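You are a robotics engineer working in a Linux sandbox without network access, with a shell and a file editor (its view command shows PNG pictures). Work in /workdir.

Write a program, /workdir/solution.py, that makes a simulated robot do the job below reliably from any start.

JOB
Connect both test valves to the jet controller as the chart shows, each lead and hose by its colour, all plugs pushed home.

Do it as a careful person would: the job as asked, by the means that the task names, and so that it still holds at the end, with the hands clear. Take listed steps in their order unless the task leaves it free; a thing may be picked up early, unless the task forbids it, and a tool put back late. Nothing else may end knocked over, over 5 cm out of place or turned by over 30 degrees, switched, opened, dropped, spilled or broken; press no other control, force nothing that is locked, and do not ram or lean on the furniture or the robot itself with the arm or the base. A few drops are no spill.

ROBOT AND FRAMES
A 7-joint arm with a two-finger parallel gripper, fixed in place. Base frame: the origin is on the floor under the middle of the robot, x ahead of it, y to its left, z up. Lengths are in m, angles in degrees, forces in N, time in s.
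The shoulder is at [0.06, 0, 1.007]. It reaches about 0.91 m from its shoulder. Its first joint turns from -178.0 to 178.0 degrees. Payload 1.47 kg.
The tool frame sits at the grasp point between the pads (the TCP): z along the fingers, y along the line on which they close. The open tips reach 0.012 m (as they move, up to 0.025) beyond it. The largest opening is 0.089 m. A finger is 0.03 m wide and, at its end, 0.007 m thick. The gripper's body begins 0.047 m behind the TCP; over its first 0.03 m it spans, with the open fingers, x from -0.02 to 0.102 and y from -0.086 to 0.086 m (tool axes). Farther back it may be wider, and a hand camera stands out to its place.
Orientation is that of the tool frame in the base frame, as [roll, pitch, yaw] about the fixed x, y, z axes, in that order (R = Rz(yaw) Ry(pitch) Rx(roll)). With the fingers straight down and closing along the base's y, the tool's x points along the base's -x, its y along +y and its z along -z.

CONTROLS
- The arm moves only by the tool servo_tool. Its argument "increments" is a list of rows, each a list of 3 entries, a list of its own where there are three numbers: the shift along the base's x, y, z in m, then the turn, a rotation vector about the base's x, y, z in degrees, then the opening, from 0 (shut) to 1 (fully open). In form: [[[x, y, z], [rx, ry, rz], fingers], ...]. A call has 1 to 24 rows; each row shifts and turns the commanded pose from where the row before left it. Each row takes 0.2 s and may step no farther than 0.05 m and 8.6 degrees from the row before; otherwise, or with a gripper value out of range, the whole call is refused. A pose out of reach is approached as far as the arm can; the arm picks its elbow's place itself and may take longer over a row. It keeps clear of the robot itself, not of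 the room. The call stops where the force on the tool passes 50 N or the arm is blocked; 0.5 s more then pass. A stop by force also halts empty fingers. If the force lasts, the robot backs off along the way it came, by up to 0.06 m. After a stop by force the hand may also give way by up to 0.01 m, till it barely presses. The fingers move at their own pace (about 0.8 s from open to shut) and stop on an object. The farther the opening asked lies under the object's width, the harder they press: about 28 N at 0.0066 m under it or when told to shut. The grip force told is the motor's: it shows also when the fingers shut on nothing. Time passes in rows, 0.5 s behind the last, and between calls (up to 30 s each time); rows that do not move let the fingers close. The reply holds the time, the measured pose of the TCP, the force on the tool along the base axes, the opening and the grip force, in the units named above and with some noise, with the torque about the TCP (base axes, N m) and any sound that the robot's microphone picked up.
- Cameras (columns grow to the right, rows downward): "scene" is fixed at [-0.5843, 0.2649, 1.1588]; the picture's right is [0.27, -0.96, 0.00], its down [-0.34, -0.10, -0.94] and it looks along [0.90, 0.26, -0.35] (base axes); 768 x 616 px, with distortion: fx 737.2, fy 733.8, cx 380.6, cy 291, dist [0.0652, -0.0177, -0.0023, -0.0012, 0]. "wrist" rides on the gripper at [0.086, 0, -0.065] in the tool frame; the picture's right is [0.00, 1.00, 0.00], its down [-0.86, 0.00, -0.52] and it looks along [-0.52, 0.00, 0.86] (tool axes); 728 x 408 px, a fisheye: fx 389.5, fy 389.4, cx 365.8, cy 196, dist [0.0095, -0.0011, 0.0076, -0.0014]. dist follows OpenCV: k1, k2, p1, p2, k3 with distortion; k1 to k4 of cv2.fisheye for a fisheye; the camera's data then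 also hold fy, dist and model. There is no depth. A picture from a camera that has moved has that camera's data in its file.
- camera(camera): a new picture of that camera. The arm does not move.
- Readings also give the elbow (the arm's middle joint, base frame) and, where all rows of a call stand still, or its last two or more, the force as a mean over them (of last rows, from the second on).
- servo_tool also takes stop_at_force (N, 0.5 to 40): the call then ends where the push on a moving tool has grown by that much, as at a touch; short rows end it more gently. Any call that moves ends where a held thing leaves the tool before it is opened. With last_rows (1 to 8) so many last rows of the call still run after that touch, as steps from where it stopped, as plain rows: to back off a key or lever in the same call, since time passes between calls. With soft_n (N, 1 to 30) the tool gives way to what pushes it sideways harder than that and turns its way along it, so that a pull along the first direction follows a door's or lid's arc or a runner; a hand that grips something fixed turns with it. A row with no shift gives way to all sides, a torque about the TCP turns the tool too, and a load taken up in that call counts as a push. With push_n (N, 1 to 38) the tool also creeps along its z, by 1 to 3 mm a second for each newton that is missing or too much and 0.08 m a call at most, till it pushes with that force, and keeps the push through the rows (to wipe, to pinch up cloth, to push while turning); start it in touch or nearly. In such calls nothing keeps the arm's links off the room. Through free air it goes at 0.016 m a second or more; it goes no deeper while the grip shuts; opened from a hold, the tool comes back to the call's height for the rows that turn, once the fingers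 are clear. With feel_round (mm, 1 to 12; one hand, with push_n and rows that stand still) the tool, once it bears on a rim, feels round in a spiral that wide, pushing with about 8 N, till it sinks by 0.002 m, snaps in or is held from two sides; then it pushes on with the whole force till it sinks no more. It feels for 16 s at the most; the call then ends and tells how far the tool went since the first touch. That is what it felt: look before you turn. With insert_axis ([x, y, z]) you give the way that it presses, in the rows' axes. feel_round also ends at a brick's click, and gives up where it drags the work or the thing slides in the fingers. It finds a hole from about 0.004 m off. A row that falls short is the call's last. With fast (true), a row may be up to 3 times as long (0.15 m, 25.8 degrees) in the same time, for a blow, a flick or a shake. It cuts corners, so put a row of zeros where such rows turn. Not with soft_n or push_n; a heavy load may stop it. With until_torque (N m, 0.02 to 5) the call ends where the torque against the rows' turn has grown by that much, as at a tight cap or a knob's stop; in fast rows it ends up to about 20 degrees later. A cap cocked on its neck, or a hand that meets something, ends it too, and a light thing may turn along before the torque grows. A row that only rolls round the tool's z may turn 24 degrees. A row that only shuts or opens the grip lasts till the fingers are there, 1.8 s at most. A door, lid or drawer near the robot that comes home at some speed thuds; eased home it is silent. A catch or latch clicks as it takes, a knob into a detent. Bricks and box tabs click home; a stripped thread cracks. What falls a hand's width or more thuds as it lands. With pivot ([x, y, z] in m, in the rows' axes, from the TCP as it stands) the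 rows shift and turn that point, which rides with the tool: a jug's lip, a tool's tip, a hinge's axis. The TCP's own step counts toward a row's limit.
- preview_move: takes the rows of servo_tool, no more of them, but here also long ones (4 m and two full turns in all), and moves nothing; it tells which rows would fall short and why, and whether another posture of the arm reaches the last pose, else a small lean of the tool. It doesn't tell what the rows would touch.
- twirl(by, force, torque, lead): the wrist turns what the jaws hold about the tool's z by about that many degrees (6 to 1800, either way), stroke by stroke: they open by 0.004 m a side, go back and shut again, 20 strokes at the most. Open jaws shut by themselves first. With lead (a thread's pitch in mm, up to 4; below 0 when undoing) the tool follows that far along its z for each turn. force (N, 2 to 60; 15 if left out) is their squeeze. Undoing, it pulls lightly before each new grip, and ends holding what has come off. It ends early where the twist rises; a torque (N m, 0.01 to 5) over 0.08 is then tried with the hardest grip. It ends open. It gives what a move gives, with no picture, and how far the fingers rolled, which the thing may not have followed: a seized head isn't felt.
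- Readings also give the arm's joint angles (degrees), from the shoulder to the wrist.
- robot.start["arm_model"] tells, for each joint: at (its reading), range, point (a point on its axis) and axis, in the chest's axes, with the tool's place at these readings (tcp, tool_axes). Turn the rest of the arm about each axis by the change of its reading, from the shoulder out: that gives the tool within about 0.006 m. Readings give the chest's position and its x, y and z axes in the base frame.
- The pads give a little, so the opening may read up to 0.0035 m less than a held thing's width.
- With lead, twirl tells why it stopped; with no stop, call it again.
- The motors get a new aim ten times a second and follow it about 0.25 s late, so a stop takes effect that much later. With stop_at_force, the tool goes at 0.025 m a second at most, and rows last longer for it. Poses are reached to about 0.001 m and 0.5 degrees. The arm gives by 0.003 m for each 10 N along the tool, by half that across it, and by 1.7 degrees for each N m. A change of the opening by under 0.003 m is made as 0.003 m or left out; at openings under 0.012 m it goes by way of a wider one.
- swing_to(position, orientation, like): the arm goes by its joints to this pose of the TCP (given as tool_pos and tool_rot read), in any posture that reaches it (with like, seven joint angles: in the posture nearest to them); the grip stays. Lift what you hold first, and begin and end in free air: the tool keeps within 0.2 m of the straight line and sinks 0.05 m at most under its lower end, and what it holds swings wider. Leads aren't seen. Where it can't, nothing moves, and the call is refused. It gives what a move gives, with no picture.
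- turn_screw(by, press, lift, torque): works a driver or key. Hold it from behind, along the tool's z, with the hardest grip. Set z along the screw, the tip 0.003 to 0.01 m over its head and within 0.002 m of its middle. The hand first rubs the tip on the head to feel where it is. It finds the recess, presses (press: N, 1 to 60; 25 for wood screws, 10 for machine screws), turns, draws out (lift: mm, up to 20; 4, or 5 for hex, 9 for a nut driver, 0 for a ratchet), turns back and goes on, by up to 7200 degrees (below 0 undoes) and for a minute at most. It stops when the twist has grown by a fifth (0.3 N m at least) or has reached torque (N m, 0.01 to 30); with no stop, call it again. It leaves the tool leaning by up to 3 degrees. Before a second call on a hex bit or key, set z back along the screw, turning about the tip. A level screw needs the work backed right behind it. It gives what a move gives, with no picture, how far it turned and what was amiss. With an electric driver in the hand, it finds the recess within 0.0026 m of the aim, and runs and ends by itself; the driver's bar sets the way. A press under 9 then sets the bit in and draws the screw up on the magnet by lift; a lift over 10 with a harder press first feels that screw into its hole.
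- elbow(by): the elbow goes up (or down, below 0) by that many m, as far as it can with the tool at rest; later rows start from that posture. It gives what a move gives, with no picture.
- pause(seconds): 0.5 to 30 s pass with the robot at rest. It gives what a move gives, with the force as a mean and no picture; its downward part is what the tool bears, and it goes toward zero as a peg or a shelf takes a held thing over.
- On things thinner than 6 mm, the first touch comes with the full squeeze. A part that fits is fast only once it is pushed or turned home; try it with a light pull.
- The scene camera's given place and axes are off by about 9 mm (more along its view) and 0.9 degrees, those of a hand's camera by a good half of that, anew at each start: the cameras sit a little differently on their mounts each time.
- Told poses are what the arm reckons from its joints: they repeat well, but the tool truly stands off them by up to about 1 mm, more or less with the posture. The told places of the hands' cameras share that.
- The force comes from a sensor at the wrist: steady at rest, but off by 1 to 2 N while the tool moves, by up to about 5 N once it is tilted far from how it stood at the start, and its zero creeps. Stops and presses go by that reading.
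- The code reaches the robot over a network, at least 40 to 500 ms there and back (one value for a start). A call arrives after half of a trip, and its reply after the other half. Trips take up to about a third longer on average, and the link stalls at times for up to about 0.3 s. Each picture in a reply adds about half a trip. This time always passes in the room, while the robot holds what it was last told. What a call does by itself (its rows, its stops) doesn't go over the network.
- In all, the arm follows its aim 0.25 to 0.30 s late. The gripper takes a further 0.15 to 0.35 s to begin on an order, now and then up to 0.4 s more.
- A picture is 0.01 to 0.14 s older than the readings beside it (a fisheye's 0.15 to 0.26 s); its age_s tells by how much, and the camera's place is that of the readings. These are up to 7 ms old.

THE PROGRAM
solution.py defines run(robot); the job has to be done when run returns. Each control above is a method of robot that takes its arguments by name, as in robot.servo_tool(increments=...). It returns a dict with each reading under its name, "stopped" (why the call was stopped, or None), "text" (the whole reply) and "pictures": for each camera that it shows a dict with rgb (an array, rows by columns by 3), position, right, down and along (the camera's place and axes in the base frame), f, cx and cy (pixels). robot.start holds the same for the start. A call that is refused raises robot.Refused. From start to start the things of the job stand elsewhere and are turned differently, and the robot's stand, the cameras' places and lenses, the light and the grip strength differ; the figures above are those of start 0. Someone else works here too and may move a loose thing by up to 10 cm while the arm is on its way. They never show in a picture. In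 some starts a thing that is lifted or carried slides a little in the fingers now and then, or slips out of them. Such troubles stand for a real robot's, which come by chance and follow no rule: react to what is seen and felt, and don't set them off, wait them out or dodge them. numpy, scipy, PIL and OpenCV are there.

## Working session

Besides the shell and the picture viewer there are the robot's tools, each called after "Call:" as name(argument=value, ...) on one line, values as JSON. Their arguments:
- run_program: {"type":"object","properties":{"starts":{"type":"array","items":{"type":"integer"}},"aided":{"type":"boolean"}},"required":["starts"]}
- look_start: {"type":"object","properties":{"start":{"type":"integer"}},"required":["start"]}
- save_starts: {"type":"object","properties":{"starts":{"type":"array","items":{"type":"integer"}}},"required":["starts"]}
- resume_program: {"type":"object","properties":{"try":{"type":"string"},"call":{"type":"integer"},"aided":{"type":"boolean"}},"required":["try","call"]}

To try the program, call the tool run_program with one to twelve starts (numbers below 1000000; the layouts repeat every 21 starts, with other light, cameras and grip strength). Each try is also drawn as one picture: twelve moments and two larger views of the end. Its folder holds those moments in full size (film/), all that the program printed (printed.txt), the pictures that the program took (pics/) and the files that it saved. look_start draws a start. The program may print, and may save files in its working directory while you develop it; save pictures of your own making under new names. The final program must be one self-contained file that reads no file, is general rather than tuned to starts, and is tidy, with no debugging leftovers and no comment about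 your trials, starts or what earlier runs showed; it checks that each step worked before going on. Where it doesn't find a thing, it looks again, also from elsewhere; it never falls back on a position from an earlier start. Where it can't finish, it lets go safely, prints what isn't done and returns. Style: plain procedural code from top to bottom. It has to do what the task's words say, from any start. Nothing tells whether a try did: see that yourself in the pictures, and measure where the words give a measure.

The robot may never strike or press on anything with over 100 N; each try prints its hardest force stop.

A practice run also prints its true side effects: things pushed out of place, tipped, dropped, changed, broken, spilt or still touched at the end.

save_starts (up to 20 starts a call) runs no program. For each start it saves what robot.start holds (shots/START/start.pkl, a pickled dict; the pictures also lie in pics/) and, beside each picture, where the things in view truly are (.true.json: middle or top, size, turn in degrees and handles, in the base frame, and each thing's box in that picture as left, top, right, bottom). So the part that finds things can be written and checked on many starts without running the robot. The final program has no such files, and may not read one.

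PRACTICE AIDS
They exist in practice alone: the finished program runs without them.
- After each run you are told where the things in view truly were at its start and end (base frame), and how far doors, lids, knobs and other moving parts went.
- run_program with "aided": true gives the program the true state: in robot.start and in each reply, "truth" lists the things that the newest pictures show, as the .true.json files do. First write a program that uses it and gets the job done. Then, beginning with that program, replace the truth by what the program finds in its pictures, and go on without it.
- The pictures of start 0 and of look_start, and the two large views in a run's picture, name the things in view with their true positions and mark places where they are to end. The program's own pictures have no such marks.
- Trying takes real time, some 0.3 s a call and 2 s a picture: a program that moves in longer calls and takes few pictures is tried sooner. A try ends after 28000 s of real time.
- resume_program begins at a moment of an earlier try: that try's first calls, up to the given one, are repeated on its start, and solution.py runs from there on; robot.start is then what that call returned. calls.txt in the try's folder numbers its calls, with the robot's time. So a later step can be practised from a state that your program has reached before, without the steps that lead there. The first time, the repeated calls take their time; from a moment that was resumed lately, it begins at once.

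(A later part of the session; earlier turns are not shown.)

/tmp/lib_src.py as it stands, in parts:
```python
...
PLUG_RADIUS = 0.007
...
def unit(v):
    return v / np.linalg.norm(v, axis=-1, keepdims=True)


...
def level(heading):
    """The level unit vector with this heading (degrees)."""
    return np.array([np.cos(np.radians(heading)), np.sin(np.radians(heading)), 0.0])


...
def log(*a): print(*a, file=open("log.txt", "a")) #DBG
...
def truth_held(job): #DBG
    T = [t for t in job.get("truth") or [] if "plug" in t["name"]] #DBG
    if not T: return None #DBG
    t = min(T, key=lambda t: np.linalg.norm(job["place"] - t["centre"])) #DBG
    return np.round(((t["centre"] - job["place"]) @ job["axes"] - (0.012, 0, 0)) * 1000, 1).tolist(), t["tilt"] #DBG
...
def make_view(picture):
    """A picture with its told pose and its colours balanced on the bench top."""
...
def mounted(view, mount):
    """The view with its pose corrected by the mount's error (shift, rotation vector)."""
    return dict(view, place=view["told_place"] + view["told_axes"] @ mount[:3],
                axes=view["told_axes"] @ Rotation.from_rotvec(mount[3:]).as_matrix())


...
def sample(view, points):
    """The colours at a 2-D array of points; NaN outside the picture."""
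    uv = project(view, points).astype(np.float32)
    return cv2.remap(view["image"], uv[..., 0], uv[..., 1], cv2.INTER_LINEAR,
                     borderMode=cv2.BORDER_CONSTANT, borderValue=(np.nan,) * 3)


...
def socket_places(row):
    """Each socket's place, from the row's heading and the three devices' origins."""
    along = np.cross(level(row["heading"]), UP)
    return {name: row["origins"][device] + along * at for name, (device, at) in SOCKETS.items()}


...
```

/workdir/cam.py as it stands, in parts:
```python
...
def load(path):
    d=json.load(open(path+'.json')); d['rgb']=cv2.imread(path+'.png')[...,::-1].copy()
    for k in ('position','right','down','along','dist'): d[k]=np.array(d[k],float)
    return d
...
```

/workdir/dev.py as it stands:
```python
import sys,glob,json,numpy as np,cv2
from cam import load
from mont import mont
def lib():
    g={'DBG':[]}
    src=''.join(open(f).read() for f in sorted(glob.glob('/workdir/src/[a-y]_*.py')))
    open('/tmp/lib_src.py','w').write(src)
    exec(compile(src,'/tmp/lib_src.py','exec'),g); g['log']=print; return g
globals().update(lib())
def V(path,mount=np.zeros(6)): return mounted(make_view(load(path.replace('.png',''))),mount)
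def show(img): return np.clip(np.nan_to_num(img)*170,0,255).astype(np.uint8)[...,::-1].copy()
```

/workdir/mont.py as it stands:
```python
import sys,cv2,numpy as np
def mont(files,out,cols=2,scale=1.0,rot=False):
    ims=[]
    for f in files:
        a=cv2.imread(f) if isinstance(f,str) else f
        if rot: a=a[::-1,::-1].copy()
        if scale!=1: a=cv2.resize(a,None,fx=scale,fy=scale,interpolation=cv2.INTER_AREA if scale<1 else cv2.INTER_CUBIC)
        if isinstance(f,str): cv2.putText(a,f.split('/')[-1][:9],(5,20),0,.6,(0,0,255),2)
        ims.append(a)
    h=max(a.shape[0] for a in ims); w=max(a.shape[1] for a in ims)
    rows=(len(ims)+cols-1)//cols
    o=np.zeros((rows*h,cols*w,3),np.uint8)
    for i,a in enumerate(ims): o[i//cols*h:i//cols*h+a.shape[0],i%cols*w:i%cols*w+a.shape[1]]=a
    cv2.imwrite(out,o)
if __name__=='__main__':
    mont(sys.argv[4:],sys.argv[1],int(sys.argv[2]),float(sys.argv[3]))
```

View /workdir/v/a.png

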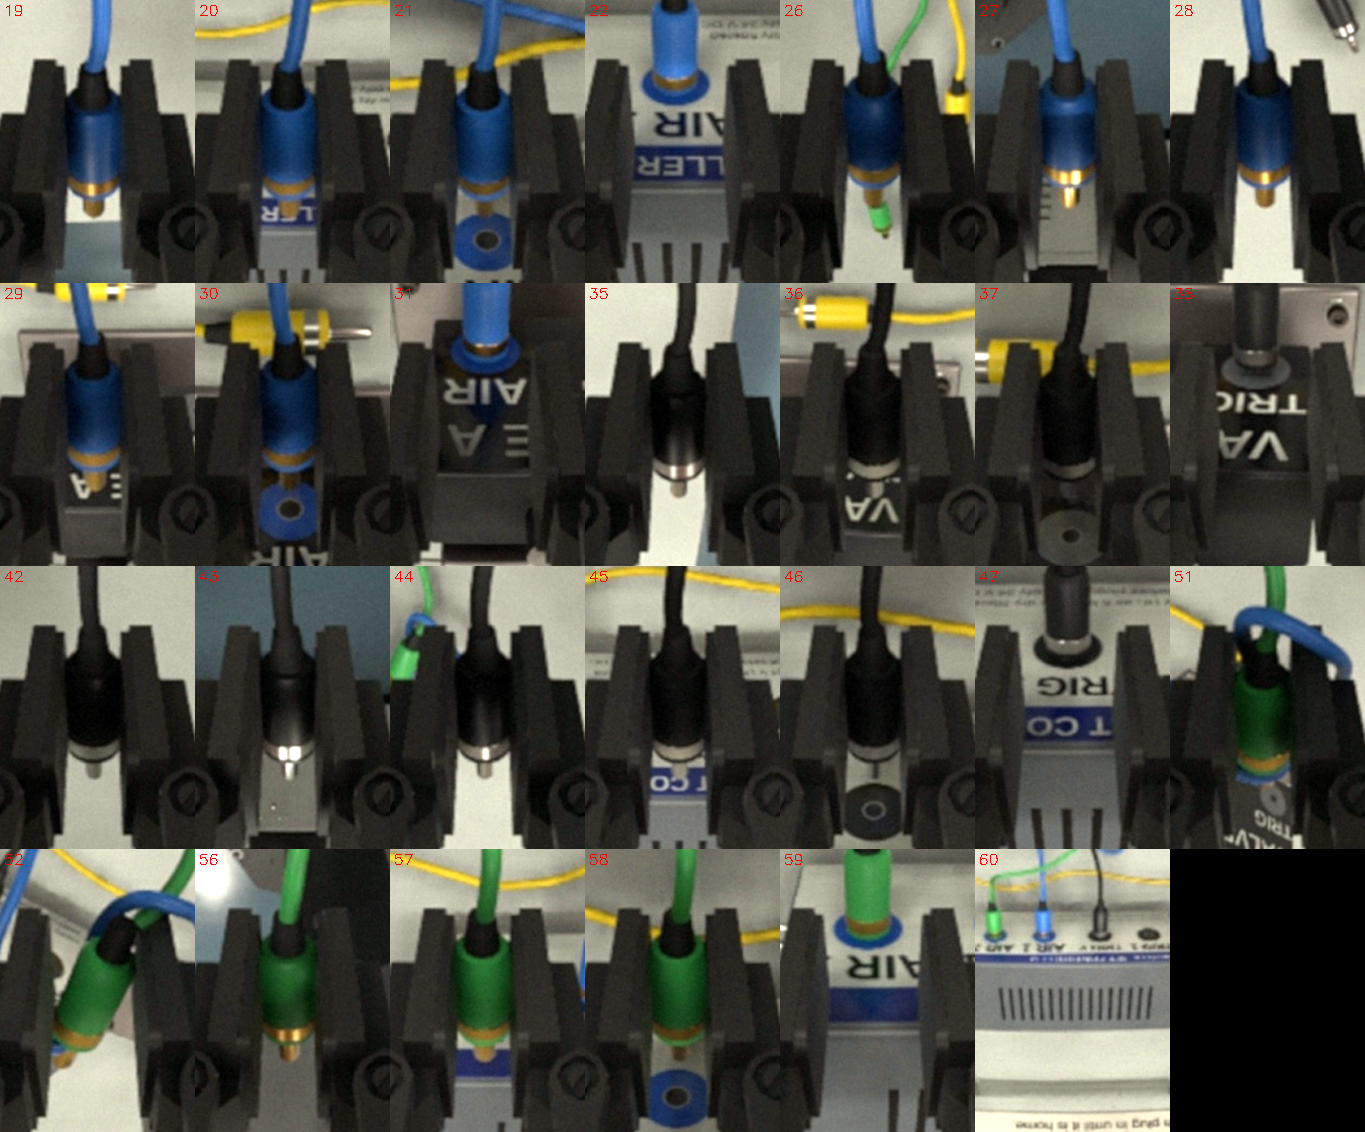

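```bash
cd /workdir; cat >> src/e_plug.py <<'E'


def band_shift(view, front, axis, way, reach):
    """How far along a way a plug sits from where it is thought to be, by the edges of its metal band."""
    across = unit(np.cross(axis, view["place"] - front))
    angles = np.radians(np.arange(-42, 43, 7))[:, None]
    arc = front + PLUG_RADIUS * (np.sin(angles) * across + np.cos(angles) * np.cross(across, axis))
    shifts = np.arange(-reach, reach, 0.0002)

    def colour(at):
        return np.log(sample(view, arc + at * axis + shifts[:, None, None] * way) + 0.05)

    def change(first, second):
        return np.linalg.norm(np.median(np.nan_to_num(colour(first) - colour(second)), axis=1), axis=1)

    strength = (2 * change(-0.0087, -0.0063) + change(-0.0037, -0.0015) + change(-0.0095, -0.0050)
                - change(-0.0063, -0.0037) - 2 * change(-0.0095, -0.0130) - change(-0.0095, -0.0170))
    best = strength > strength.max() - 0.15 * abs(strength.max())
    best &= np.abs(shifts - shifts[np.argmax(strength)]) < 0.002
    return shifts[best].mean(), strength.max()
E
cat >> dev.py <<'E'
import pickle
def run_pics(run):
    P,job=pickle.load(open(f'/workdir/runs/{run}/pics.pkl','rb'))
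    def view(k):
        p=dict(P[k]); 
        if isinstance(p['rgb'],bytes): p['rgb']=cv2.imdecode(np.frombuffer(p['rgb'],np.uint8),1)
        v=mounted(make_view(p),job['mount']); v['hand']=(*p['tool'],p['width']); job['filled']=p.get('filled',[]); job['truth']=p['truth']; job['place'],job['axes']=p['tool']; return v
    return P,job,view
E
cat > t11.py <<'E'
from dev import *
P,job,view=run_pics('011_start0')
way=np.array([.6,0,.8])
for i,p in enumerate(P):
    if p['tag']=='carry':
        v=view(i); f,t=truth_held(job); f=np.array(f)/1000; f[1]=0; R=job['axes']
        s,q=band_shift(v,job['place']+R@f,-R[:,0],R@way,.007); print(i,f,t,round(s*1000,1),round(q,2))
S=socket_places(job['row']); n=level(90)
for i,p in enumerate(P):
    if p['tag'] in('done','over') or i==60:
        v=view(i); o=''
        for name in p['filled']:
            s,q=band_shift(v,S[name]-n*.003,n,n,.008); o+=f'{name} {s*1000-3:.1f} {q:.2f} | '
        print(i,p['tag'],o)
E
python3 t11.py
```

```text
19 [-0.021   0.      0.0176] 90 0.8 3.3
20 [-0.0216  0.      0.0178] 89 1.0 2.7
21 [-0.0216  0.      0.0178] 89 1.4 3.65
26 [-0.0208  0.      0.0218] 91 0.9 3.19
27 [-0.0206  0.      0.0217] 91 -0.0 2.36
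28 [-0.021   0.      0.0214] 91 1.0 2.98
29 [-0.0215  0.      0.0215] 94 1.6 2.55
30 [-0.0215  0.      0.0213] 94 1.6 2.59
35 [-0.0208  0.      0.0179] 90 0.6 3.11
36 [-0.0214  0.      0.0179] 83 1.2 7.86
37 [-0.0218  0.      0.0178] 82 1.5 7.54
42 [-0.0211  0.      0.018 ] 90 1.0 7.5
43 [-0.0196  0.      0.0181] 90 -0.1 4.58
44 [-0.0204  0.      0.018 ] 90 0.8 5.61
45 [-0.0208  0.      0.0176] 87 1.5 6.57
46 [-0.0211  0.      0.0177] 87 1.5 7.53
51 [-0.0214  0.      0.0145] 87 1.3 1.27
56 [-0.0196  0.      0.0183] 88 -0.2 3.32
57 [-0.0209  0.      0.0181] 85 1.5 2.38
58 [-0.0208  0.      0.0183] 85 1.3 3.41
8 over 
11 done 
12 over 
15 done 
16 over 
22 done AIR 1 0.6 3.96 | 
23 over AIR 1 1.6 0.62 | 
31 done AIR 1 0.3 3.48 | VALVE A AIR -0.0 5.14 | 
32 over AIR 1 0.4 0.68 | VALVE A AIR 1.1 0.54 | 
38 done AIR 1 0.2 4.26 | VALVE A AIR nan 0.00 | VALVE B TRIG -3.5 4.22 | 
39 over AIR 1 1.0 0.65 | VALVE A AIR 0.3 0.74 | VALVE B TRIG -3.5 1.02 | 
47 done AIR 1 0.1 4.67 | VALVE A AIR 0.2 5.00 | VALVE B TRIG -3.8 4.84 | TRIG 2 -0.2 6.67 | 
48 over AIR 1 0.7 0.68 | VALVE A AIR 1.8 0.64 | VALVE B TRIG -3.8 3.23 | TRIG 2 0.7 1.85 | 
52 done AIR 1 -0.2 2.60 | VALVE A AIR -4.9 3.25 | VALVE B TRIG -5.6 3.17 | TRIG 2 4.7 4.13 | 
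53 over AIR 1 0.9 0.63 | VALVE A AIR 1.4 1.11 | VALVE B TRIG -5.0 1.91 | TRIG 2 0.2 2.14 | 
59 done AIR 1 0.1 4.56 | VALVE A AIR nan 0.00 | VALVE B TRIG -4.3 4.41 | TRIG 2 4.7 6.80 | AIR 2 0.5 3.16 | 
60 done AIR 1 0.8 0.58 | VALVE A AIR 0.7 0.58 | VALVE B TRIG -3.8 1.54 | TRIG 2 0.8 1.67 | AIR 2 1.4 1.02 | /tmp/lib_src.py:473: RuntimeWarning: Mean of empty slice.
  return shifts[best].mean(), strength.max()
numpy/_core/_methods.py:144: RuntimeWarning: invalid value encountered in scalar divide
  ret = ret.dtype.type(ret / rcount)
```

```bash
cd /workdir && ls -la . src runs && cat build.sh && wc -l src/*.py
```

```text
.:
total 188
drwxr-xr-x  9 agent agent  4096 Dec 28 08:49 .
drwxr-xr-x 22 root  root   4096 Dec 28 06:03 ..
drwxr-xr-x  2 agent agent  4096 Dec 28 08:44 __pycache__
-rw-r--r--  1 agent agent   925 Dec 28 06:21 base.py
-rwxr-xr-x  1 agent agent   182 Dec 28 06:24 build.sh
-rw-r--r--  1 agent agent  1715 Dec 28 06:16 cam.py
-rw-r--r--  1 agent agent   968 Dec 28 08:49 dev.py
-rw-r--r--  1 agent agent  1623 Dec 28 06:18 kin.py
-rw-r--r--  1 agent agent   885 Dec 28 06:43 lg.py
-rw-r--r--  1 agent agent  1037 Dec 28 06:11 m1.py
-rw-r--r--  1 agent agent   453 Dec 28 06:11 m2.py
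-rw-r--r--  1 agent agent  1519 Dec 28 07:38 m3.py
-rw-r--r--  1 agent agent   787 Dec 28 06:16 mont.py
drwxr-xr-x  2 agent agent  4096 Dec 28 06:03 pics
-rw-r--r--  1 agent agent   540 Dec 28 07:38 pv.py
drwxr-xr-x 26 agent agent  4096 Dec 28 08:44 runs
drwxr-xr-x 22 agent agent  4096 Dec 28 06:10 shots
-rw-r--r--  1 agent agent 37620 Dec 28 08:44 solution.py
drwxr-xr-x  2 agent agent  4096 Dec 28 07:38 src
drwxr-xr-x  3 agent agent  4096 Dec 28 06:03 start0
-rw-r--r--  1 agent agent  1336 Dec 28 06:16 t1.py
-rw-r--r--  1 agent agent   606 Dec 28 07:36 t10.py
-rw-r--r--  1 agent agent   601 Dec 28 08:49 t11.py
-rw-r--r--  1 agent agent   494 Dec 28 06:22 t2.py
-rw-r--r--  1 agent agent   409 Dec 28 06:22 t3.py
-rw-r--r--  1 agent agent   478 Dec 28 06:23 t4.py
-rw-r--r--  1 agent agent  1059 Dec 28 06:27 t5.py
-rw-r--r--  1 agent agent  1347 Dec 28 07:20 t6.py
-rw-r--r--  1 agent agent   698 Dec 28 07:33 t7.py
-rw-r--r--  1 agent agent   450 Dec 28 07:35 t8.py
-rw-r--r--  1 agent agent  1080 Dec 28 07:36 t9.py
drwxr-xr-x  2 agent agent  4096 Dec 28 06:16 v
-rw-r--r--  1 agent agent   600 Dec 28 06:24 x1.py
-rw-r--r--  1 agent agent  2584 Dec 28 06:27 x2.py
-rw-r--r--  1 agent agent  3050 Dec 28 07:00 x3.py
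-rw-r--r--  1 agent agent  1058 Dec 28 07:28 x4.py
-rw-r--r--  1 agent agent  1562 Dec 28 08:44 x5.py
-rw-r--r--  1 agent agent  2142 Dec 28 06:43 xlib.py

runs:
total 104
drwxr-xr-x 26 agent agent 4096 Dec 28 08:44 .
drwxr-xr-x  9 agent agent 4096 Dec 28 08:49 ..
drwxr-xr-x  3 agent agent 4096 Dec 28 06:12 002_start20
drwxr-xr-x  4 agent agent 4096 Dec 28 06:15 003_start0
drwxr-xr-x  4 agent agent 4096 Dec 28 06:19 004_start0
drwxr-xr-x  4 agent agent 4096 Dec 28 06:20 004_start1
drwxr-xr-x  4 agent agent 4096 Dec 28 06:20 004_start10
drwxr-xr-x  4 agent agent 4096 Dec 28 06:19 004_start2
drwxr-xr-x  4 agent agent 4096 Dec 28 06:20 004_start3
drwxr-xr-x  4 agent agent 4096 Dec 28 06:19 004_start4
drwxr-xr-x  4 agent agent 4096 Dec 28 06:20 004_start5
drwxr-xr-x  4 agent agent 4096 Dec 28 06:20 004_start6
drwxr-xr-x  4 agent agent 4096 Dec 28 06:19 004_start7
drwxr-xr-x  4 agent agent 4096 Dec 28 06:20 004_start8
drwxr-xr-x  4 agent agent 4096 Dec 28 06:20 004_start9
drwxr-xr-x  4 agent agent 4096 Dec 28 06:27 005_start0
drwxr-xr-x  4 agent agent 4096 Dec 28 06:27 005_start6
drwxr-xr-x  4 agent agent 4096 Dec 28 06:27 005_start9
drwxr-xr-x  4 agent agent 4096 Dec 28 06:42 006_start0
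drwxr-xr-x  4 agent agent 4096 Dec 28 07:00 007_start0
drwxr-xr-x  4 agent agent 4096 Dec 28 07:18 008_start0
drwxr-xr-x  4 agent agent 4096 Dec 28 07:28 009_start0
drwxr-xr-x  4 agent agent 4096 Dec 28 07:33 010_start0
drwxr-xr-x  4 agent agent 4096 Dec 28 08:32 011_start0
drwxr-xr-x  4 agent agent 4096 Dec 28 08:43 012_start0
drwxr-xr-x  4 agent agent 4096 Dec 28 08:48 013_start0

src:
total 60
drwxr-xr-x 2 agent agent 4096 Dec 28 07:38 .
drwxr-xr-x 9 agent agent 4096 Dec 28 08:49 ..
-rw-r--r-- 1 agent agent 3043 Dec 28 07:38 a_head.py
-rw-r--r-- 1 agent agent  355 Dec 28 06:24 a_zdbg.py
-rw-r--r-- 1 agent agent 1322 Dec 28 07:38 a_zdbh.py
-rw-r--r-- 1 agent agent 2338 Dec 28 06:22 b_cam.py
-rw-r--r-- 1 agent agent 6031 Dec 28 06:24 c_sock.py
-rw-r--r-- 1 agent agent 3315 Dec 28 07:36 d_room.py
-rw-r--r-- 1 agent agent 7037 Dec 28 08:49 e_plug.py
-rw-r--r-- 1 agent agent 6130 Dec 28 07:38 m_move.py
-rw-r--r-- 1 agent agent 3521 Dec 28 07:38 n_pick.py
-rw-r--r-- 1 agent agent 4007 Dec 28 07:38 p_plugin.py
#!/bin/bash
# build.sh main.py [final]
cd /workdir; cat src/[a-y]_*.py $1 > solution.py
if [ "$2" = final ]; then sed -i '/#DBG$/d' solution.py; fi
python3 -m py_compile solution.py
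   82 src/a_head.py
    4 src/a_zdbg.py
   19 src/a_zdbh.py
   55 src/b_cam.py
  115 src/c_sock.py
   67 src/d_room.py
  131 src/e_plug.py
  139 src/m_move.py
   80 src/n_pick.py
   90 src/p_plugin.py
  782 total
```

```bash
cd /workdir && cat src/a_head.py src/a_zdbg.py src/a_zdbh.py src/b_cam.py src/c_sock.py
```

```text
"""Connects two test valves to the jet controller with four colour-coded leads and hoses."""
import itertools

import cv2
import numpy as np
from scipy import ndimage
from scipy.optimize import least_squares
from scipy.spatial.transform import Rotation

# The hook-up chart: each cable's two sockets, the left one first as seen from the front.
CHART = {
    "yellow": ("VALVE A TRIG", "TRIG 1"),
    "black": ("TRIG 2", "VALVE B TRIG"),
    "blue": ("VALVE A AIR", "AIR 1"),
    "green": ("AIR 2", "VALVE B AIR"),
}

# The equipment, in m: each socket's device and place along the row of sockets.
SOCKETS = {
    "VALVE A TRIG": (0, -0.227), "VALVE A AIR": (0, -0.183),
    "TRIG 1": (1, -0.072), "TRIG 2": (1, -0.026), "AIR 1": (1, 0.026), "AIR 2": (1, 0.072),
    "VALVE B TRIG": (2, 0.183), "VALVE B AIR": (2, 0.227),
}
SOCKET_HEIGHT = 0.045
DISC_RADIUS = 0.011
# Each device's blocks: from and to along the row (from its middle), inward, and above the bench.
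VALVE_BLOCKS = (((-0.039, 0.039), (0.0, 0.050), (0.026, 0.093)), ((-0.012, 0.012), (0.008, 0.032), (0.09, 0.110)),
                ((-0.060, 0.060), (-0.013, 0.069), (0.0, 0.007)), ((-0.038, 0.038), (0.040, 0.052), (0.0, 0.10)))
CONTROLLER_BLOCKS = (((-0.098, 0.098), (0.0, 0.081), (0.0, 0.087)), ((-0.115, 0.115), (0.028, 0.052), (0.0, 0.006)))
CHART_BLOCK = ((-0.25, 0.25), (0.24, 0.32), (0.0, 0.37))
DEVICES = ((-0.205, VALVE_BLOCKS), (0.0, CONTROLLER_BLOCKS + (CHART_BLOCK,)), (0.205, VALVE_BLOCKS))
BENCH_DEPTH = 0.24

# A plug, in m. Its place is the middle of its body's front, which meets the socket when it is home.
PLUG_RADIUS = 0.007
PLUG_BODY = 0.030
PLUG_BOOT = 0.008
PLUG_PIN = 0.014
GRIP_BACK = 0.021
GRIP_OPENING = 0.022

# The hand, in m.
FULL_OPENING = 0.089
CAMERA_PLACE = np.array([0.0863, 0.0, -0.0649])
CAMERA_ALONG = np.array([-0.515, 0.0, 0.857])
WRIST_LENGTH = 0.247
WRIST_REACH = 0.70

# Close views of the sockets: place along the row, swing of the heading, lean, distance.
SURVEY = ((0.205, -15, 22, 0.19), (0.205, 35, 0, 0.20), (0.03, 0, 25, 0.20), (0.0, 50, 0, 0.22),
          (-0.03, 5, 0, 0.20), (-0.205, 15, 0, 0.20), (-0.205, 50, 20, 0.19))

UP = np.array([0.0, 0.0, 1.0])


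# ---------------------------------------------------------------- geometry

def unit(v):
    return v / np.linalg.norm(v, axis=-1, keepdims=True)


def turn(axis, degrees):
    return Rotation.from_rotvec(np.asarray(axis, float) * degrees, degrees=True).as_matrix()


def level(heading):
    """The level unit vector with this heading (degrees)."""
    return np.array([np.cos(np.radians(heading)), np.sin(np.radians(heading)), 0.0])


def wrap(degrees):
    return (degrees + 180.0) % 360.0 - 180.0


def hand_axes(heading, lean=0.0, roll=0.0):
    """Tool axes with the fingers down and the camera looking along the heading.

    lean swings the fingertips forward, roll swings them to the right of the heading.
    """
    ahead = level(heading)
    left = np.cross(UP, ahead)
    return turn(ahead, -roll) @ turn(left, -lean) @ np.column_stack([-ahead, left, -UP])
import pickle #DBG
DBG, PICS = [], [] #DBG
KNOWN = {'stopped', 'text', 't', 'tool_pos', 'tool_rot', 'ft_force', 'wrist_torque', 'grip_width', 'gripper_force', 'joint angles', 'elbow', "joints allow a turn about the tool's z of", 'chest position', 'chest axes', 'truth', 'pictures', 'arm_model'} #DBG
def log(*a): print(*a, file=open("log.txt", "a")) #DBG
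def true_poses(job, colour): #DBG
    T = job.get("truth") or []; out = []; cab = [t for t in T if colour in t["name"] and "plug" not in t["name"]] #DBG
    for t in T: #DBG
        if "plug" in t["name"] and colour in t["name"]: out.append(t) #DBG
    return out #DBG
def truth_error(job, colour, pose): #DBG
    T = true_poses(job, colour) #DBG
    if not T: return None #DBG
    c = pose[:3] - plug_axis(pose) * 0.012; t = min(T, key=lambda t: np.linalg.norm(c - t["centre"])); d = c - t["centre"] #DBG
    return "err(al,ac,z)", np.round(np.array([d @ level(pose[3]), d @ level(pose[3] + 90), d[2]]) * 1000, 1).tolist(), "yaw", round(float(wrap(2 * (pose[3] - t["yaw"] + 90)) / 2), 1), "tilt", t["tilt"], round(float(pose[4]), 1) #DBG
def truth_held(job): #DBG
    T = [t for t in job.get("truth") or [] if "plug" in t["name"]] #DBG
    if not T: return None #DBG
    t = min(T, key=lambda t: np.linalg.norm(job["place"] - t["centre"])) #DBG
    return np.round(((t["centre"] - job["place"]) @ job["axes"] - (0.012, 0, 0)) * 1000, 1).tolist(), t["tilt"] #DBG
def save(job): #DBG
    for p in PICS: #DBG
        if isinstance(p["rgb"], np.ndarray): p["rgb"] = cv2.imencode(".jpg", p["rgb"], [1, 98])[1].tobytes() #DBG
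    pickle.dump((PICS, {k: v for k, v in job.items() if k != "robot"}), open("pics.pkl", "wb")) #DBG


# ---------------------------------------------------------------- the hand camera

def make_view(picture):
    """A picture with its told pose and its colours balanced on the bench top."""
    rgb = picture["rgb"].astype(np.float32)
    flat = rgb[::4, ::4].reshape(-1, 3)
    bright = flat.sum(1)
    low, high = np.percentile(bright, [60, 90])
    white = np.median(flat[(bright >= low) & (bright <= high)], axis=0)
    u, _, vt = np.linalg.svd(np.column_stack([picture["right"], picture["down"], picture["along"]]))
    return {"image": rgb / np.maximum(white, 1.0), "told_axes": u @ vt,
            "told_place": np.asarray(picture["position"], float),
            "focal": np.array([picture["f"], picture["fy"]]),
            "centre": np.array([picture["cx"], picture["cy"]]), "dist": np.asarray(picture["dist"])}


def mounted(view, mount):
    """The view with its pose corrected by the mount's error (shift, rotation vector)."""
    return dict(view, place=view["told_place"] + view["told_axes"] @ mount[:3],
                axes=view["told_axes"] @ Rotation.from_rotvec(mount[3:]).as_matrix())


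def lens_factor(view, angle):
    k, a2 = view["dist"], angle * angle
    return 1 + a2 * (k[0] + a2 * (k[1] + a2 * (k[2] + a2 * k[3])))


def project(view, points):
    q = (np.asarray(points) - view["place"]) @ view["axes"]
    off = np.hypot(q[..., 0], q[..., 1]) + 1e-12
    angle = np.arctan2(off, q[..., 2])
    return q[..., :2] * (angle * lens_factor(view, angle) / off)[..., None] * view["focal"] + view["centre"]


def rays(view, pixels):
    xy = (np.asarray(pixels, float) - view["centre"]) / view["focal"]
    off = np.linalg.norm(xy, axis=-1, keepdims=True) + 1e-12
    angle = off
    for _ in range(5):
        angle = off / lens_factor(view, angle)
    return np.concatenate([xy / off * np.sin(angle), np.cos(angle)], -1) @ view["axes"].T


def on_plane(view, pixels, point, normal):
    d = rays(view, pixels)
    return view["place"] + d * ((point - view["place"]) @ normal / (d @ normal))[..., None]


def sample(view, points):
    """The colours at a 2-D array of points; NaN outside the picture."""
    uv = project(view, points).astype(np.float32)
    return cv2.remap(view["image"], uv[..., 0], uv[..., 1], cv2.INTER_LINEAR,
                     borderMode=cv2.BORDER_CONSTANT, borderValue=(np.nan,) * 3)


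# ---------------------------------------------------------------- finding the sockets

def find_row(view, height):
    """The row of sockets from its four blue discs: (middle, heading into the sockets) or None."""
    log = np.log(cv2.GaussianBlur(view["image"], (0, 0), 0.8) + 0.03)
    offsets = np.array([at for name, (_, at) in SOCKETS.items() if "AIR" in name])
    spots = []
    for limit in (0.3, 0.45, 0.6, 0.8):
        mask = (log[..., 2] - log[..., 0] > limit) & (log[..., 2] - log[..., 1] > 0.4 * limit)
        _, _, stats, centres = cv2.connectedComponentsWithStats(mask.astype(np.uint8))
        for (_, _, w, h, area), centre in zip(stats[1:], centres[1:]):
            if area < 10 or rays(view, centre)[2] > -0.3:
                continue
            point = on_plane(view, centre, height * UP, UP)
            size = 2 * DISC_RADIUS * view["focal"][0] / np.linalg.norm(point - view["place"])
            if 0.5 * size < max(w, h) < 1.5 * size and area > 0.35 * w * h:
                spots.append(point)
    spots = np.array(spots)
    best = (0.005, None)
    for first, last in itertools.permutations(spots, 2):
        scale = np.linalg.norm(last - first) / (offsets[-1] - offsets[0])
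        if not 0.85 < scale < 1.15:
            continue
        along = unit(last - first)
        wanted = first + np.outer(offsets - offsets[0], along) * scale
        miss = np.linalg.norm(wanted[:, None] - spots, axis=2).min(1).max()
        inward = np.cross(UP, along)
        if miss < best[0] and inward @ (first - view["place"]) > 0:
            middle = view["place"] + (first - along * offsets[0] * scale - view["place"]) / scale
            best = (miss, (middle, np.degrees(np.arctan2(inward[1], inward[0]))))
    return best[1]


def fit_disc(view, centre, inward, reach):
    """The middle of a socket's disc on its face, from the disc's rim, or None."""
    along = np.cross(inward, UP)
    angles = np.linspace(0, 2 * np.pi, 64, endpoint=False)
    ring = np.column_stack([np.cos(angles), np.sin(angles)])
    spokes = ring[:, :1] * along + ring[:, 1:] * UP
    step = 0.0002
    radii = np.arange(DISC_RADIUS - 0.004, DISC_RADIUS + 0.004, step)

    def rim_strength(middle):
        colours = np.log(sample(view, middle + spokes[:, None] * radii[:, None]) + 0.08)
        return np.linalg.norm(np.nan_to_num(ndimage.gaussian_filter1d(colours, 2.0, axis=1, order=1)), axis=2)

    # Coarse: the place where the whole rim stands out from what surrounds it.
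    shifts = np.arange(-reach, reach + 1e-9, 0.0007)
    middles = (centre + shifts[:, None, None] * along + shifts[None, :, None] * UP).reshape(-1, 1, 3)
    inside = np.log(sample(view, middles + spokes[::2] * (DISC_RADIUS - 0.0015)) + 0.08)
    outside = np.log(sample(view, middles + spokes[::2] * (DISC_RADIUS + 0.0015)) + 0.08)
    jump = np.nan_to_num(inside - outside)
    centre = middles[np.argmax(np.linalg.norm(jump.mean(1), axis=1)), 0]
    # Fine: a circle through the sharpest change along each spoke.
    for _ in range(2):
        strength = rim_strength(centre) * np.exp(-((radii - DISC_RADIUS) / 0.003) ** 2)
        strength = np.maximum(strength - 0.5 * strength.max(1, keepdims=True), 0) ** 2
        seen = strength.sum(1) > 0
        if seen.sum() < 40:
            return None
        rim = (strength[seen] @ radii) / strength[seen].sum(1)
        basis = np.column_stack([ring[seen], np.ones(seen.sum())])
        fit = least_squares(lambda x: (basis @ x - rim) * 1000, [0, 0, DISC_RADIUS],
                            loss="cauchy", f_scale=0.25, x_scale=0.001)
        centre = centre + fit.x[0] * along + fit.x[1] * UP
    if (np.abs(fit.fun) < 0.5).sum() < 40 or abs(fit.x[2] - DISC_RADIUS) > 0.0012:
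        return None
    DBG.append((fit.x[2], (np.abs(fit.fun) < 0.5).sum())) #DBG
    return centre


def socket_places(row):
    """Each socket's place, from the row's heading and the three devices' origins."""
    along = np.cross(level(row["heading"]), UP)
    return {name: row["origins"][device] + along * at for name, (device, at) in SOCKETS.items()}


def adjust(views, row):
    """Fits the row of sockets and the camera's mount to several views: (row, mount) or None."""
    x = np.concatenate([np.zeros(6), [np.radians(row["heading"])], np.ravel(row["origins"])])

    def as_row(x):
        return {"heading": np.degrees(x[6]), "origins": x[7:].reshape(3, 3)}

    def misses(x):
        places = socket_places(as_row(x))
        out = [x[:3] / 0.005, x[3:6] / 0.009, (x[9::3] - x[9::3].mean()) / 0.001]
        for view, found in zip(views, sightings):
            if found:
                view = mounted(view, x[:6])
                points = np.array([places[name] for name in found])
                scale = np.linalg.norm(points - view["place"], axis=1) / view["focal"][0] / 0.0004
                out.append(((project(view, points) - list(found.values())) * scale[:, None]).ravel())
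        return np.concatenate(out)

    for reach in (0.016, 0.004):
        sightings = []
        for view in views:
            view, found = mounted(view, x[:6]), {}
            for name, place in socket_places(as_row(x)).items():
                sight = place - view["place"]
                if np.linalg.norm(sight) < 0.33 and unit(sight) @ level(np.degrees(x[6])) > 0.3:
                    disc = fit_disc(view, place, level(np.degrees(x[6])), reach)
                    if disc is not None:
                        found[name] = project(view, disc)
            sightings.append(found)
        for device in range(3):
            if sum(any(SOCKETS[name][0] == device for name in found) for found in sightings) < 2:
                return None
        fit = least_squares(misses, x, loss="soft_l1", x_scale=0.001)
        x = fit.x
    log("adjust", np.round(x[:3] * 1000, 1), np.round(np.degrees(x[3:6]), 2), round(np.degrees(x[6]), 2), np.round(x[7:], 4), "rms", np.round(np.std(fit.fun), 2), [len(f) for f in sightings]) #DBG
    return (as_row(x), x[:6]) if np.median(np.abs(fit.fun)) < 1.5 else None
```

```bash
cd /workdir && cat src/d_room.py src/e_plug.py
```

```text
# ---------------------------------------------------------------- the shapes of the hand and the equipment

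def finger_tip(width):
    """How far the fingertips reach beyond the TCP at this opening."""
    return np.sqrt(0.055 ** 2 - (width / 2 - 0.009) ** 2) - 0.0304


def hand_blocks(width):
    """The hand as blocks in the tool frame: fingers, their joints, knuckles, body and camera."""
    tip, half = finger_tip(width), width / 2
    side = [((-0.015, 0.015), (half, half + 0.007), (tip - 0.022, tip)),
            ((-0.016, 0.016), (half, half + 0.015), (tip - 0.050, tip - 0.022)),
            ((-0.016, 0.016), (half, half + 0.034), (tip - 0.072, tip - 0.050)),
            ((-0.012, 0.012), (0.02, 0.049 + 0.42 * width), (-0.10, -0.054)),
            ((-0.022, 0.022), (0.0, 0.050), (-0.12, -0.047))]
    mirrored = [(x, (-y[1], -y[0]), z) for x, y, z in side]
    return np.array(side + mirrored + [((0.02, 0.102), (-0.025, 0.025), (-0.12, -0.047))])


def block_points(block, count=2):
    """A grid of points through a block; with a count of two, its corners."""
    return np.array(list(itertools.product(*(np.linspace(low, high, count) for low, high in block))))


def row_frame(job):
    """The bench point under the middle of the sockets, and the axes along the row, inward and up."""
    inward = level(job["row"]["heading"])
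    return job["row"]["origins"].mean(0) - SOCKET_HEIGHT * UP, np.column_stack([np.cross(inward, UP), inward, UP])


def equipment_blocks(job, plugs=True):
    """The devices, and the plugs that stick in them, as blocks in the row's frame."""
    origin, axes = row_frame(job)
    blocks = []
    for (at, shapes), middle in zip(DEVICES, job["row"]["origins"]):
        shift = (middle - origin) @ axes * (1, 1, 0) + (at, 0, 0)
        blocks += [np.array(shape) + shift[:, None] for shape in shapes]
    for name in job["filled"] if plugs else ():
        place = (socket_places(job["row"])[name] - origin) @ axes
        blocks.append(place[:, None] + np.array([(-0.008, 0.008), (-0.042, 0.0), (-0.008, 0.008)]))
    return np.array(blocks)


def clearance(job, place, axes, width):
    """The least distance between the hand at this pose and the equipment."""
    origin, frame = row_frame(job)
    points = np.concatenate([block_points(block, 5) for block in hand_blocks(width)])
    points = ((place + points @ axes.T - origin) @ frame)[:, None]
    blocks = equipment_blocks(job)
    outside = np.maximum(blocks[..., 0] - points, points - blocks[..., 1])
    return (np.linalg.norm(np.maximum(outside, 0), axis=2) + np.minimum(outside.max(2), 0)).min()


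def hidden_mask(job, view):
    """The pixels that show the equipment or the hand."""
    origin, frame = row_frame(job)
    shapes = [origin + block_points(block, 4) @ frame.T for block in equipment_blocks(job)]
    place, axes, width = view["hand"]
    shapes += [place + block_points(block, 4) @ axes.T for block in hand_blocks(width)[[0, 1, 2, 5, 6, 7]]]
    mask = np.zeros(view["image"].shape[:2], np.uint8)
    for points in shapes:
        points = points[(points - view["place"]) @ view["axes"][:, 2] > 0.01]
        if len(points):
            cv2.fillConvexPoly(mask, cv2.convexHull(project(view, points).round().astype(np.int32)), 1)
    return cv2.dilate(mask, np.ones((5, 5), np.uint8)) > 0


# ---------------------------------------------------------------- finding plugs and cables

def ramp(value, zero, one):
    return np.clip((value - zero) / (one - zero), 0, 1)


def add_colour_maps(job, view):
    """Adds to a view how much each pixel looks like each cable's colour; NaN where it is hidden."""
    image = cv2.GaussianBlur(view["image"], (0, 0), 0.7)
    red, green, blue = np.moveaxis(np.log(image + 0.05), -1, 0)
    bright = image.max(2)
    size = int(0.035 * view["focal"][0] / (view["place"][2] - row_frame(job)[0][2]))
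    ground = cv2.morphologyEx(image.min(2), cv2.MORPH_CLOSE, np.ones((size, size), np.uint8))
    maps = {"yellow": ramp(green - blue, 0.35, 0.8) * ramp(red - green, -0.3, -0.1) * ramp(red - green, 0.42, 0.26),
            "green": ramp(green - np.maximum(red, blue), 0.10, 0.35),
            "blue": ramp(blue - green, 0.20, 0.40) * ramp(bright, 0.2, 0.4)}
    maps["black"] = ramp(bright / (ground + 0.01), 0.66, 0.42) * ramp(sum(maps.values()), 0.8, 0.2) * ramp(ground, 0.4, 0.55)
    hidden = hidden_mask(job, view)
    view["maps"] = {colour: np.where(hidden, np.nan, value).astype(np.float32) for colour, value in maps.items()}
    return view


def read_map(view, colour, points):
    """A colour's map at a 2-D array of points; NaN where the view does not show them."""
    uv = project(view, points).astype(np.float32)
    return cv2.remap(view["maps"][colour], uv[..., 0], uv[..., 1], cv2.INTER_LINEAR,
                     borderMode=cv2.BORDER_CONSTANT, borderValue=np.nan)


def plug_pattern():
    """Test points on and around a plug: along, across, toward the camera, weight, whether black."""
    parts = [(1.0, False, np.arange(-29, -8, 2.5), 7.0, (-60, -30, 0, 30, 60)),        # body
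             (-0.8, False, np.arange(-29, 0, 2.5), 8.3, (-90, 90)),                    # beside it
             (-0.35, False, (-6.3, -5, -3.7), 7.0, (-40, 0, 40)),                      # metal band
             (0.1, False, (-1.2,), 7.0, (-40, 0, 40)),                                 # front rim
             (-0.25, False, (2.0, 4.5), 5.5, (-90, 90)),                               # beside the pin
             (0.4, True, (-32, -34, -36.5), 3.2, (-40, 0, 40)),                        # boot
             (-0.3, False, (-32.5, -36), 6.5, (-90, 90)),                              # beside the boot
             (0.2, False, (-40, -43), 2.2, (0,))]                                      # cable
    return np.array([(s / 1000, radius / 1000 * np.sin(angle), radius / 1000 * np.cos(angle),
                      weight / len(along) / len(around), black)
                     for weight, black, along, radius, around in parts for s in along for angle in np.radians(around)])


PATTERN = plug_pattern()


def plug_axis(pose):
    """The way a plug points; its pose is x, y, z, heading and rise (degrees)."""
    heading, rise = np.radians(pose[..., 3]), np.radians(pose[..., 4])
    return np.stack([np.cos(heading) * np.cos(rise), np.sin(heading) * np.cos(rise), np.sin(rise)], -1)


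def plug_scores(views, colour, poses):
    """How well a plug of this colour at each of the poses explains the views: 1 at best."""
    axis, total = plug_axis(poses), 0.0
    for view in views:
        across = unit(np.cross(axis, view["place"] - poses[:, :3]))
        points = poses[:, None, :3] + PATTERN[:, :3] @ np.stack([axis, across, np.cross(across, axis)], 1)
        seen = np.where(PATTERN[:, 4] > 0, read_map(view, "black", points), read_map(view, colour, points))
        total += np.nan_to_num(seen, nan=0.25) @ PATTERN[:, 3]
    return total / len(views) / np.maximum(PATTERN[:, 3], 0).sum()


def refine_plug(views, colour, pose, free):
    """Climbs to the best pose nearby; with free, the plug need not lie flat. Returns (score, pose)."""
    ways = np.array(list(itertools.product(*([(0, -1, 1)] * 3 + [(0, -1, 1) if free else (0,)] * 2))))
    for step in (0.003, 0.0015, 0.0007, 0.0003):
        for _ in range(12):
            poses = pose + step * np.column_stack([
                np.outer(ways[:, 0], level(pose[3])) + np.outer(ways[:, 1], level(pose[3] + 90)) + np.outer(ways[:, 3], UP),
                ways[:, 2] * 2500, ways[:, 4] * 2500])
            poses[:, :3] += (plug_axis(poses) - plug_axis(pose)) * PLUG_BODY / 2
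            scores = plug_scores(views, colour, poses)
            if scores.max() <= scores[0] + 1e-4:
                break
            pose = poses[np.argmax(scores)]
    return scores.max(), pose


def bench_grid(job, middle, half, step):
    """A level grid of points at a lying plug's height, square to the row."""
    origin, frame = row_frame(job)
    along, inward = (np.arange(-size, size + 1e-9, step) for size in half)
    grid = middle + along[:, None, None] * frame[:, 0] + inward[None, :, None] * frame[:, 1]
    grid[..., 2] = origin[2] + PLUG_RADIUS
    return grid


def find_plugs(job, view, colour, middle, half):
    """The loose plugs of a colour in a patch of the bench: a list of (score, pose), the best first."""
    step = 0.0015
    grid = bench_grid(job, middle, half, step)
    thick = cv2.GaussianBlur(np.nan_to_num(read_map(view, colour, grid)), (0, 0), 0.005 / step)
    peaks = np.argwhere((thick > 0.45) & (thick == ndimage.maximum_filter(thick, 9)))
    found = []
    for row, column in sorted(peaks, key=lambda peak: -thick[tuple(peak)])[:10]:
        poses = np.array([(*(grid[row, column] + level(heading) * ahead), heading, 0.0)
                          for heading in range(0, 360, 12) for ahead in np.arange(0.009, 0.028, 0.003)])
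        found.append(refine_plug([view], colour, poses[np.argmax(plug_scores([view], colour, poses))], False))
    kept = []
    for score, pose in sorted(found, key=lambda one: -one[0]):
        if score > 0.3 and all(np.linalg.norm(plug_middle(pose) - plug_middle(other)) > 0.012 for _, other in kept):
            kept.append((score, pose))
    return kept


def plug_middle(pose):
    return pose[:3] - plug_axis(pose) * PLUG_BODY / 2


def band_shift(view, front, axis, way, reach):
    """How far along a way a plug sits from where it is thought to be, by the edges of its metal band."""
    across = unit(np.cross(axis, view["place"] - front))
    angles = np.radians(np.arange(-42, 43, 7))[:, None]
    arc = front + PLUG_RADIUS * (np.sin(angles) * across + np.cos(angles) * np.cross(across, axis))
    shifts = np.arange(-reach, reach, 0.0002)

    def colour(at):
        return np.log(sample(view, arc + at * axis + shifts[:, None, None] * way) + 0.05)

    def change(first, second):
        return np.linalg.norm(np.median(np.nan_to_num(colour(first) - colour(second)), axis=1), axis=1)

    strength = (2 * change(-0.0087, -0.0063) + change(-0.0037, -0.0015) + change(-0.0095, -0.0050)
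                - change(-0.0063, -0.0037) - 2 * change(-0.0095, -0.0130) - change(-0.0095, -0.0170))
    best = strength > strength.max() - 0.15 * abs(strength.max())
    best &= np.abs(shifts - shifts[np.argmax(strength)]) < 0.002
    return shifts[best].mean(), strength.max()
```

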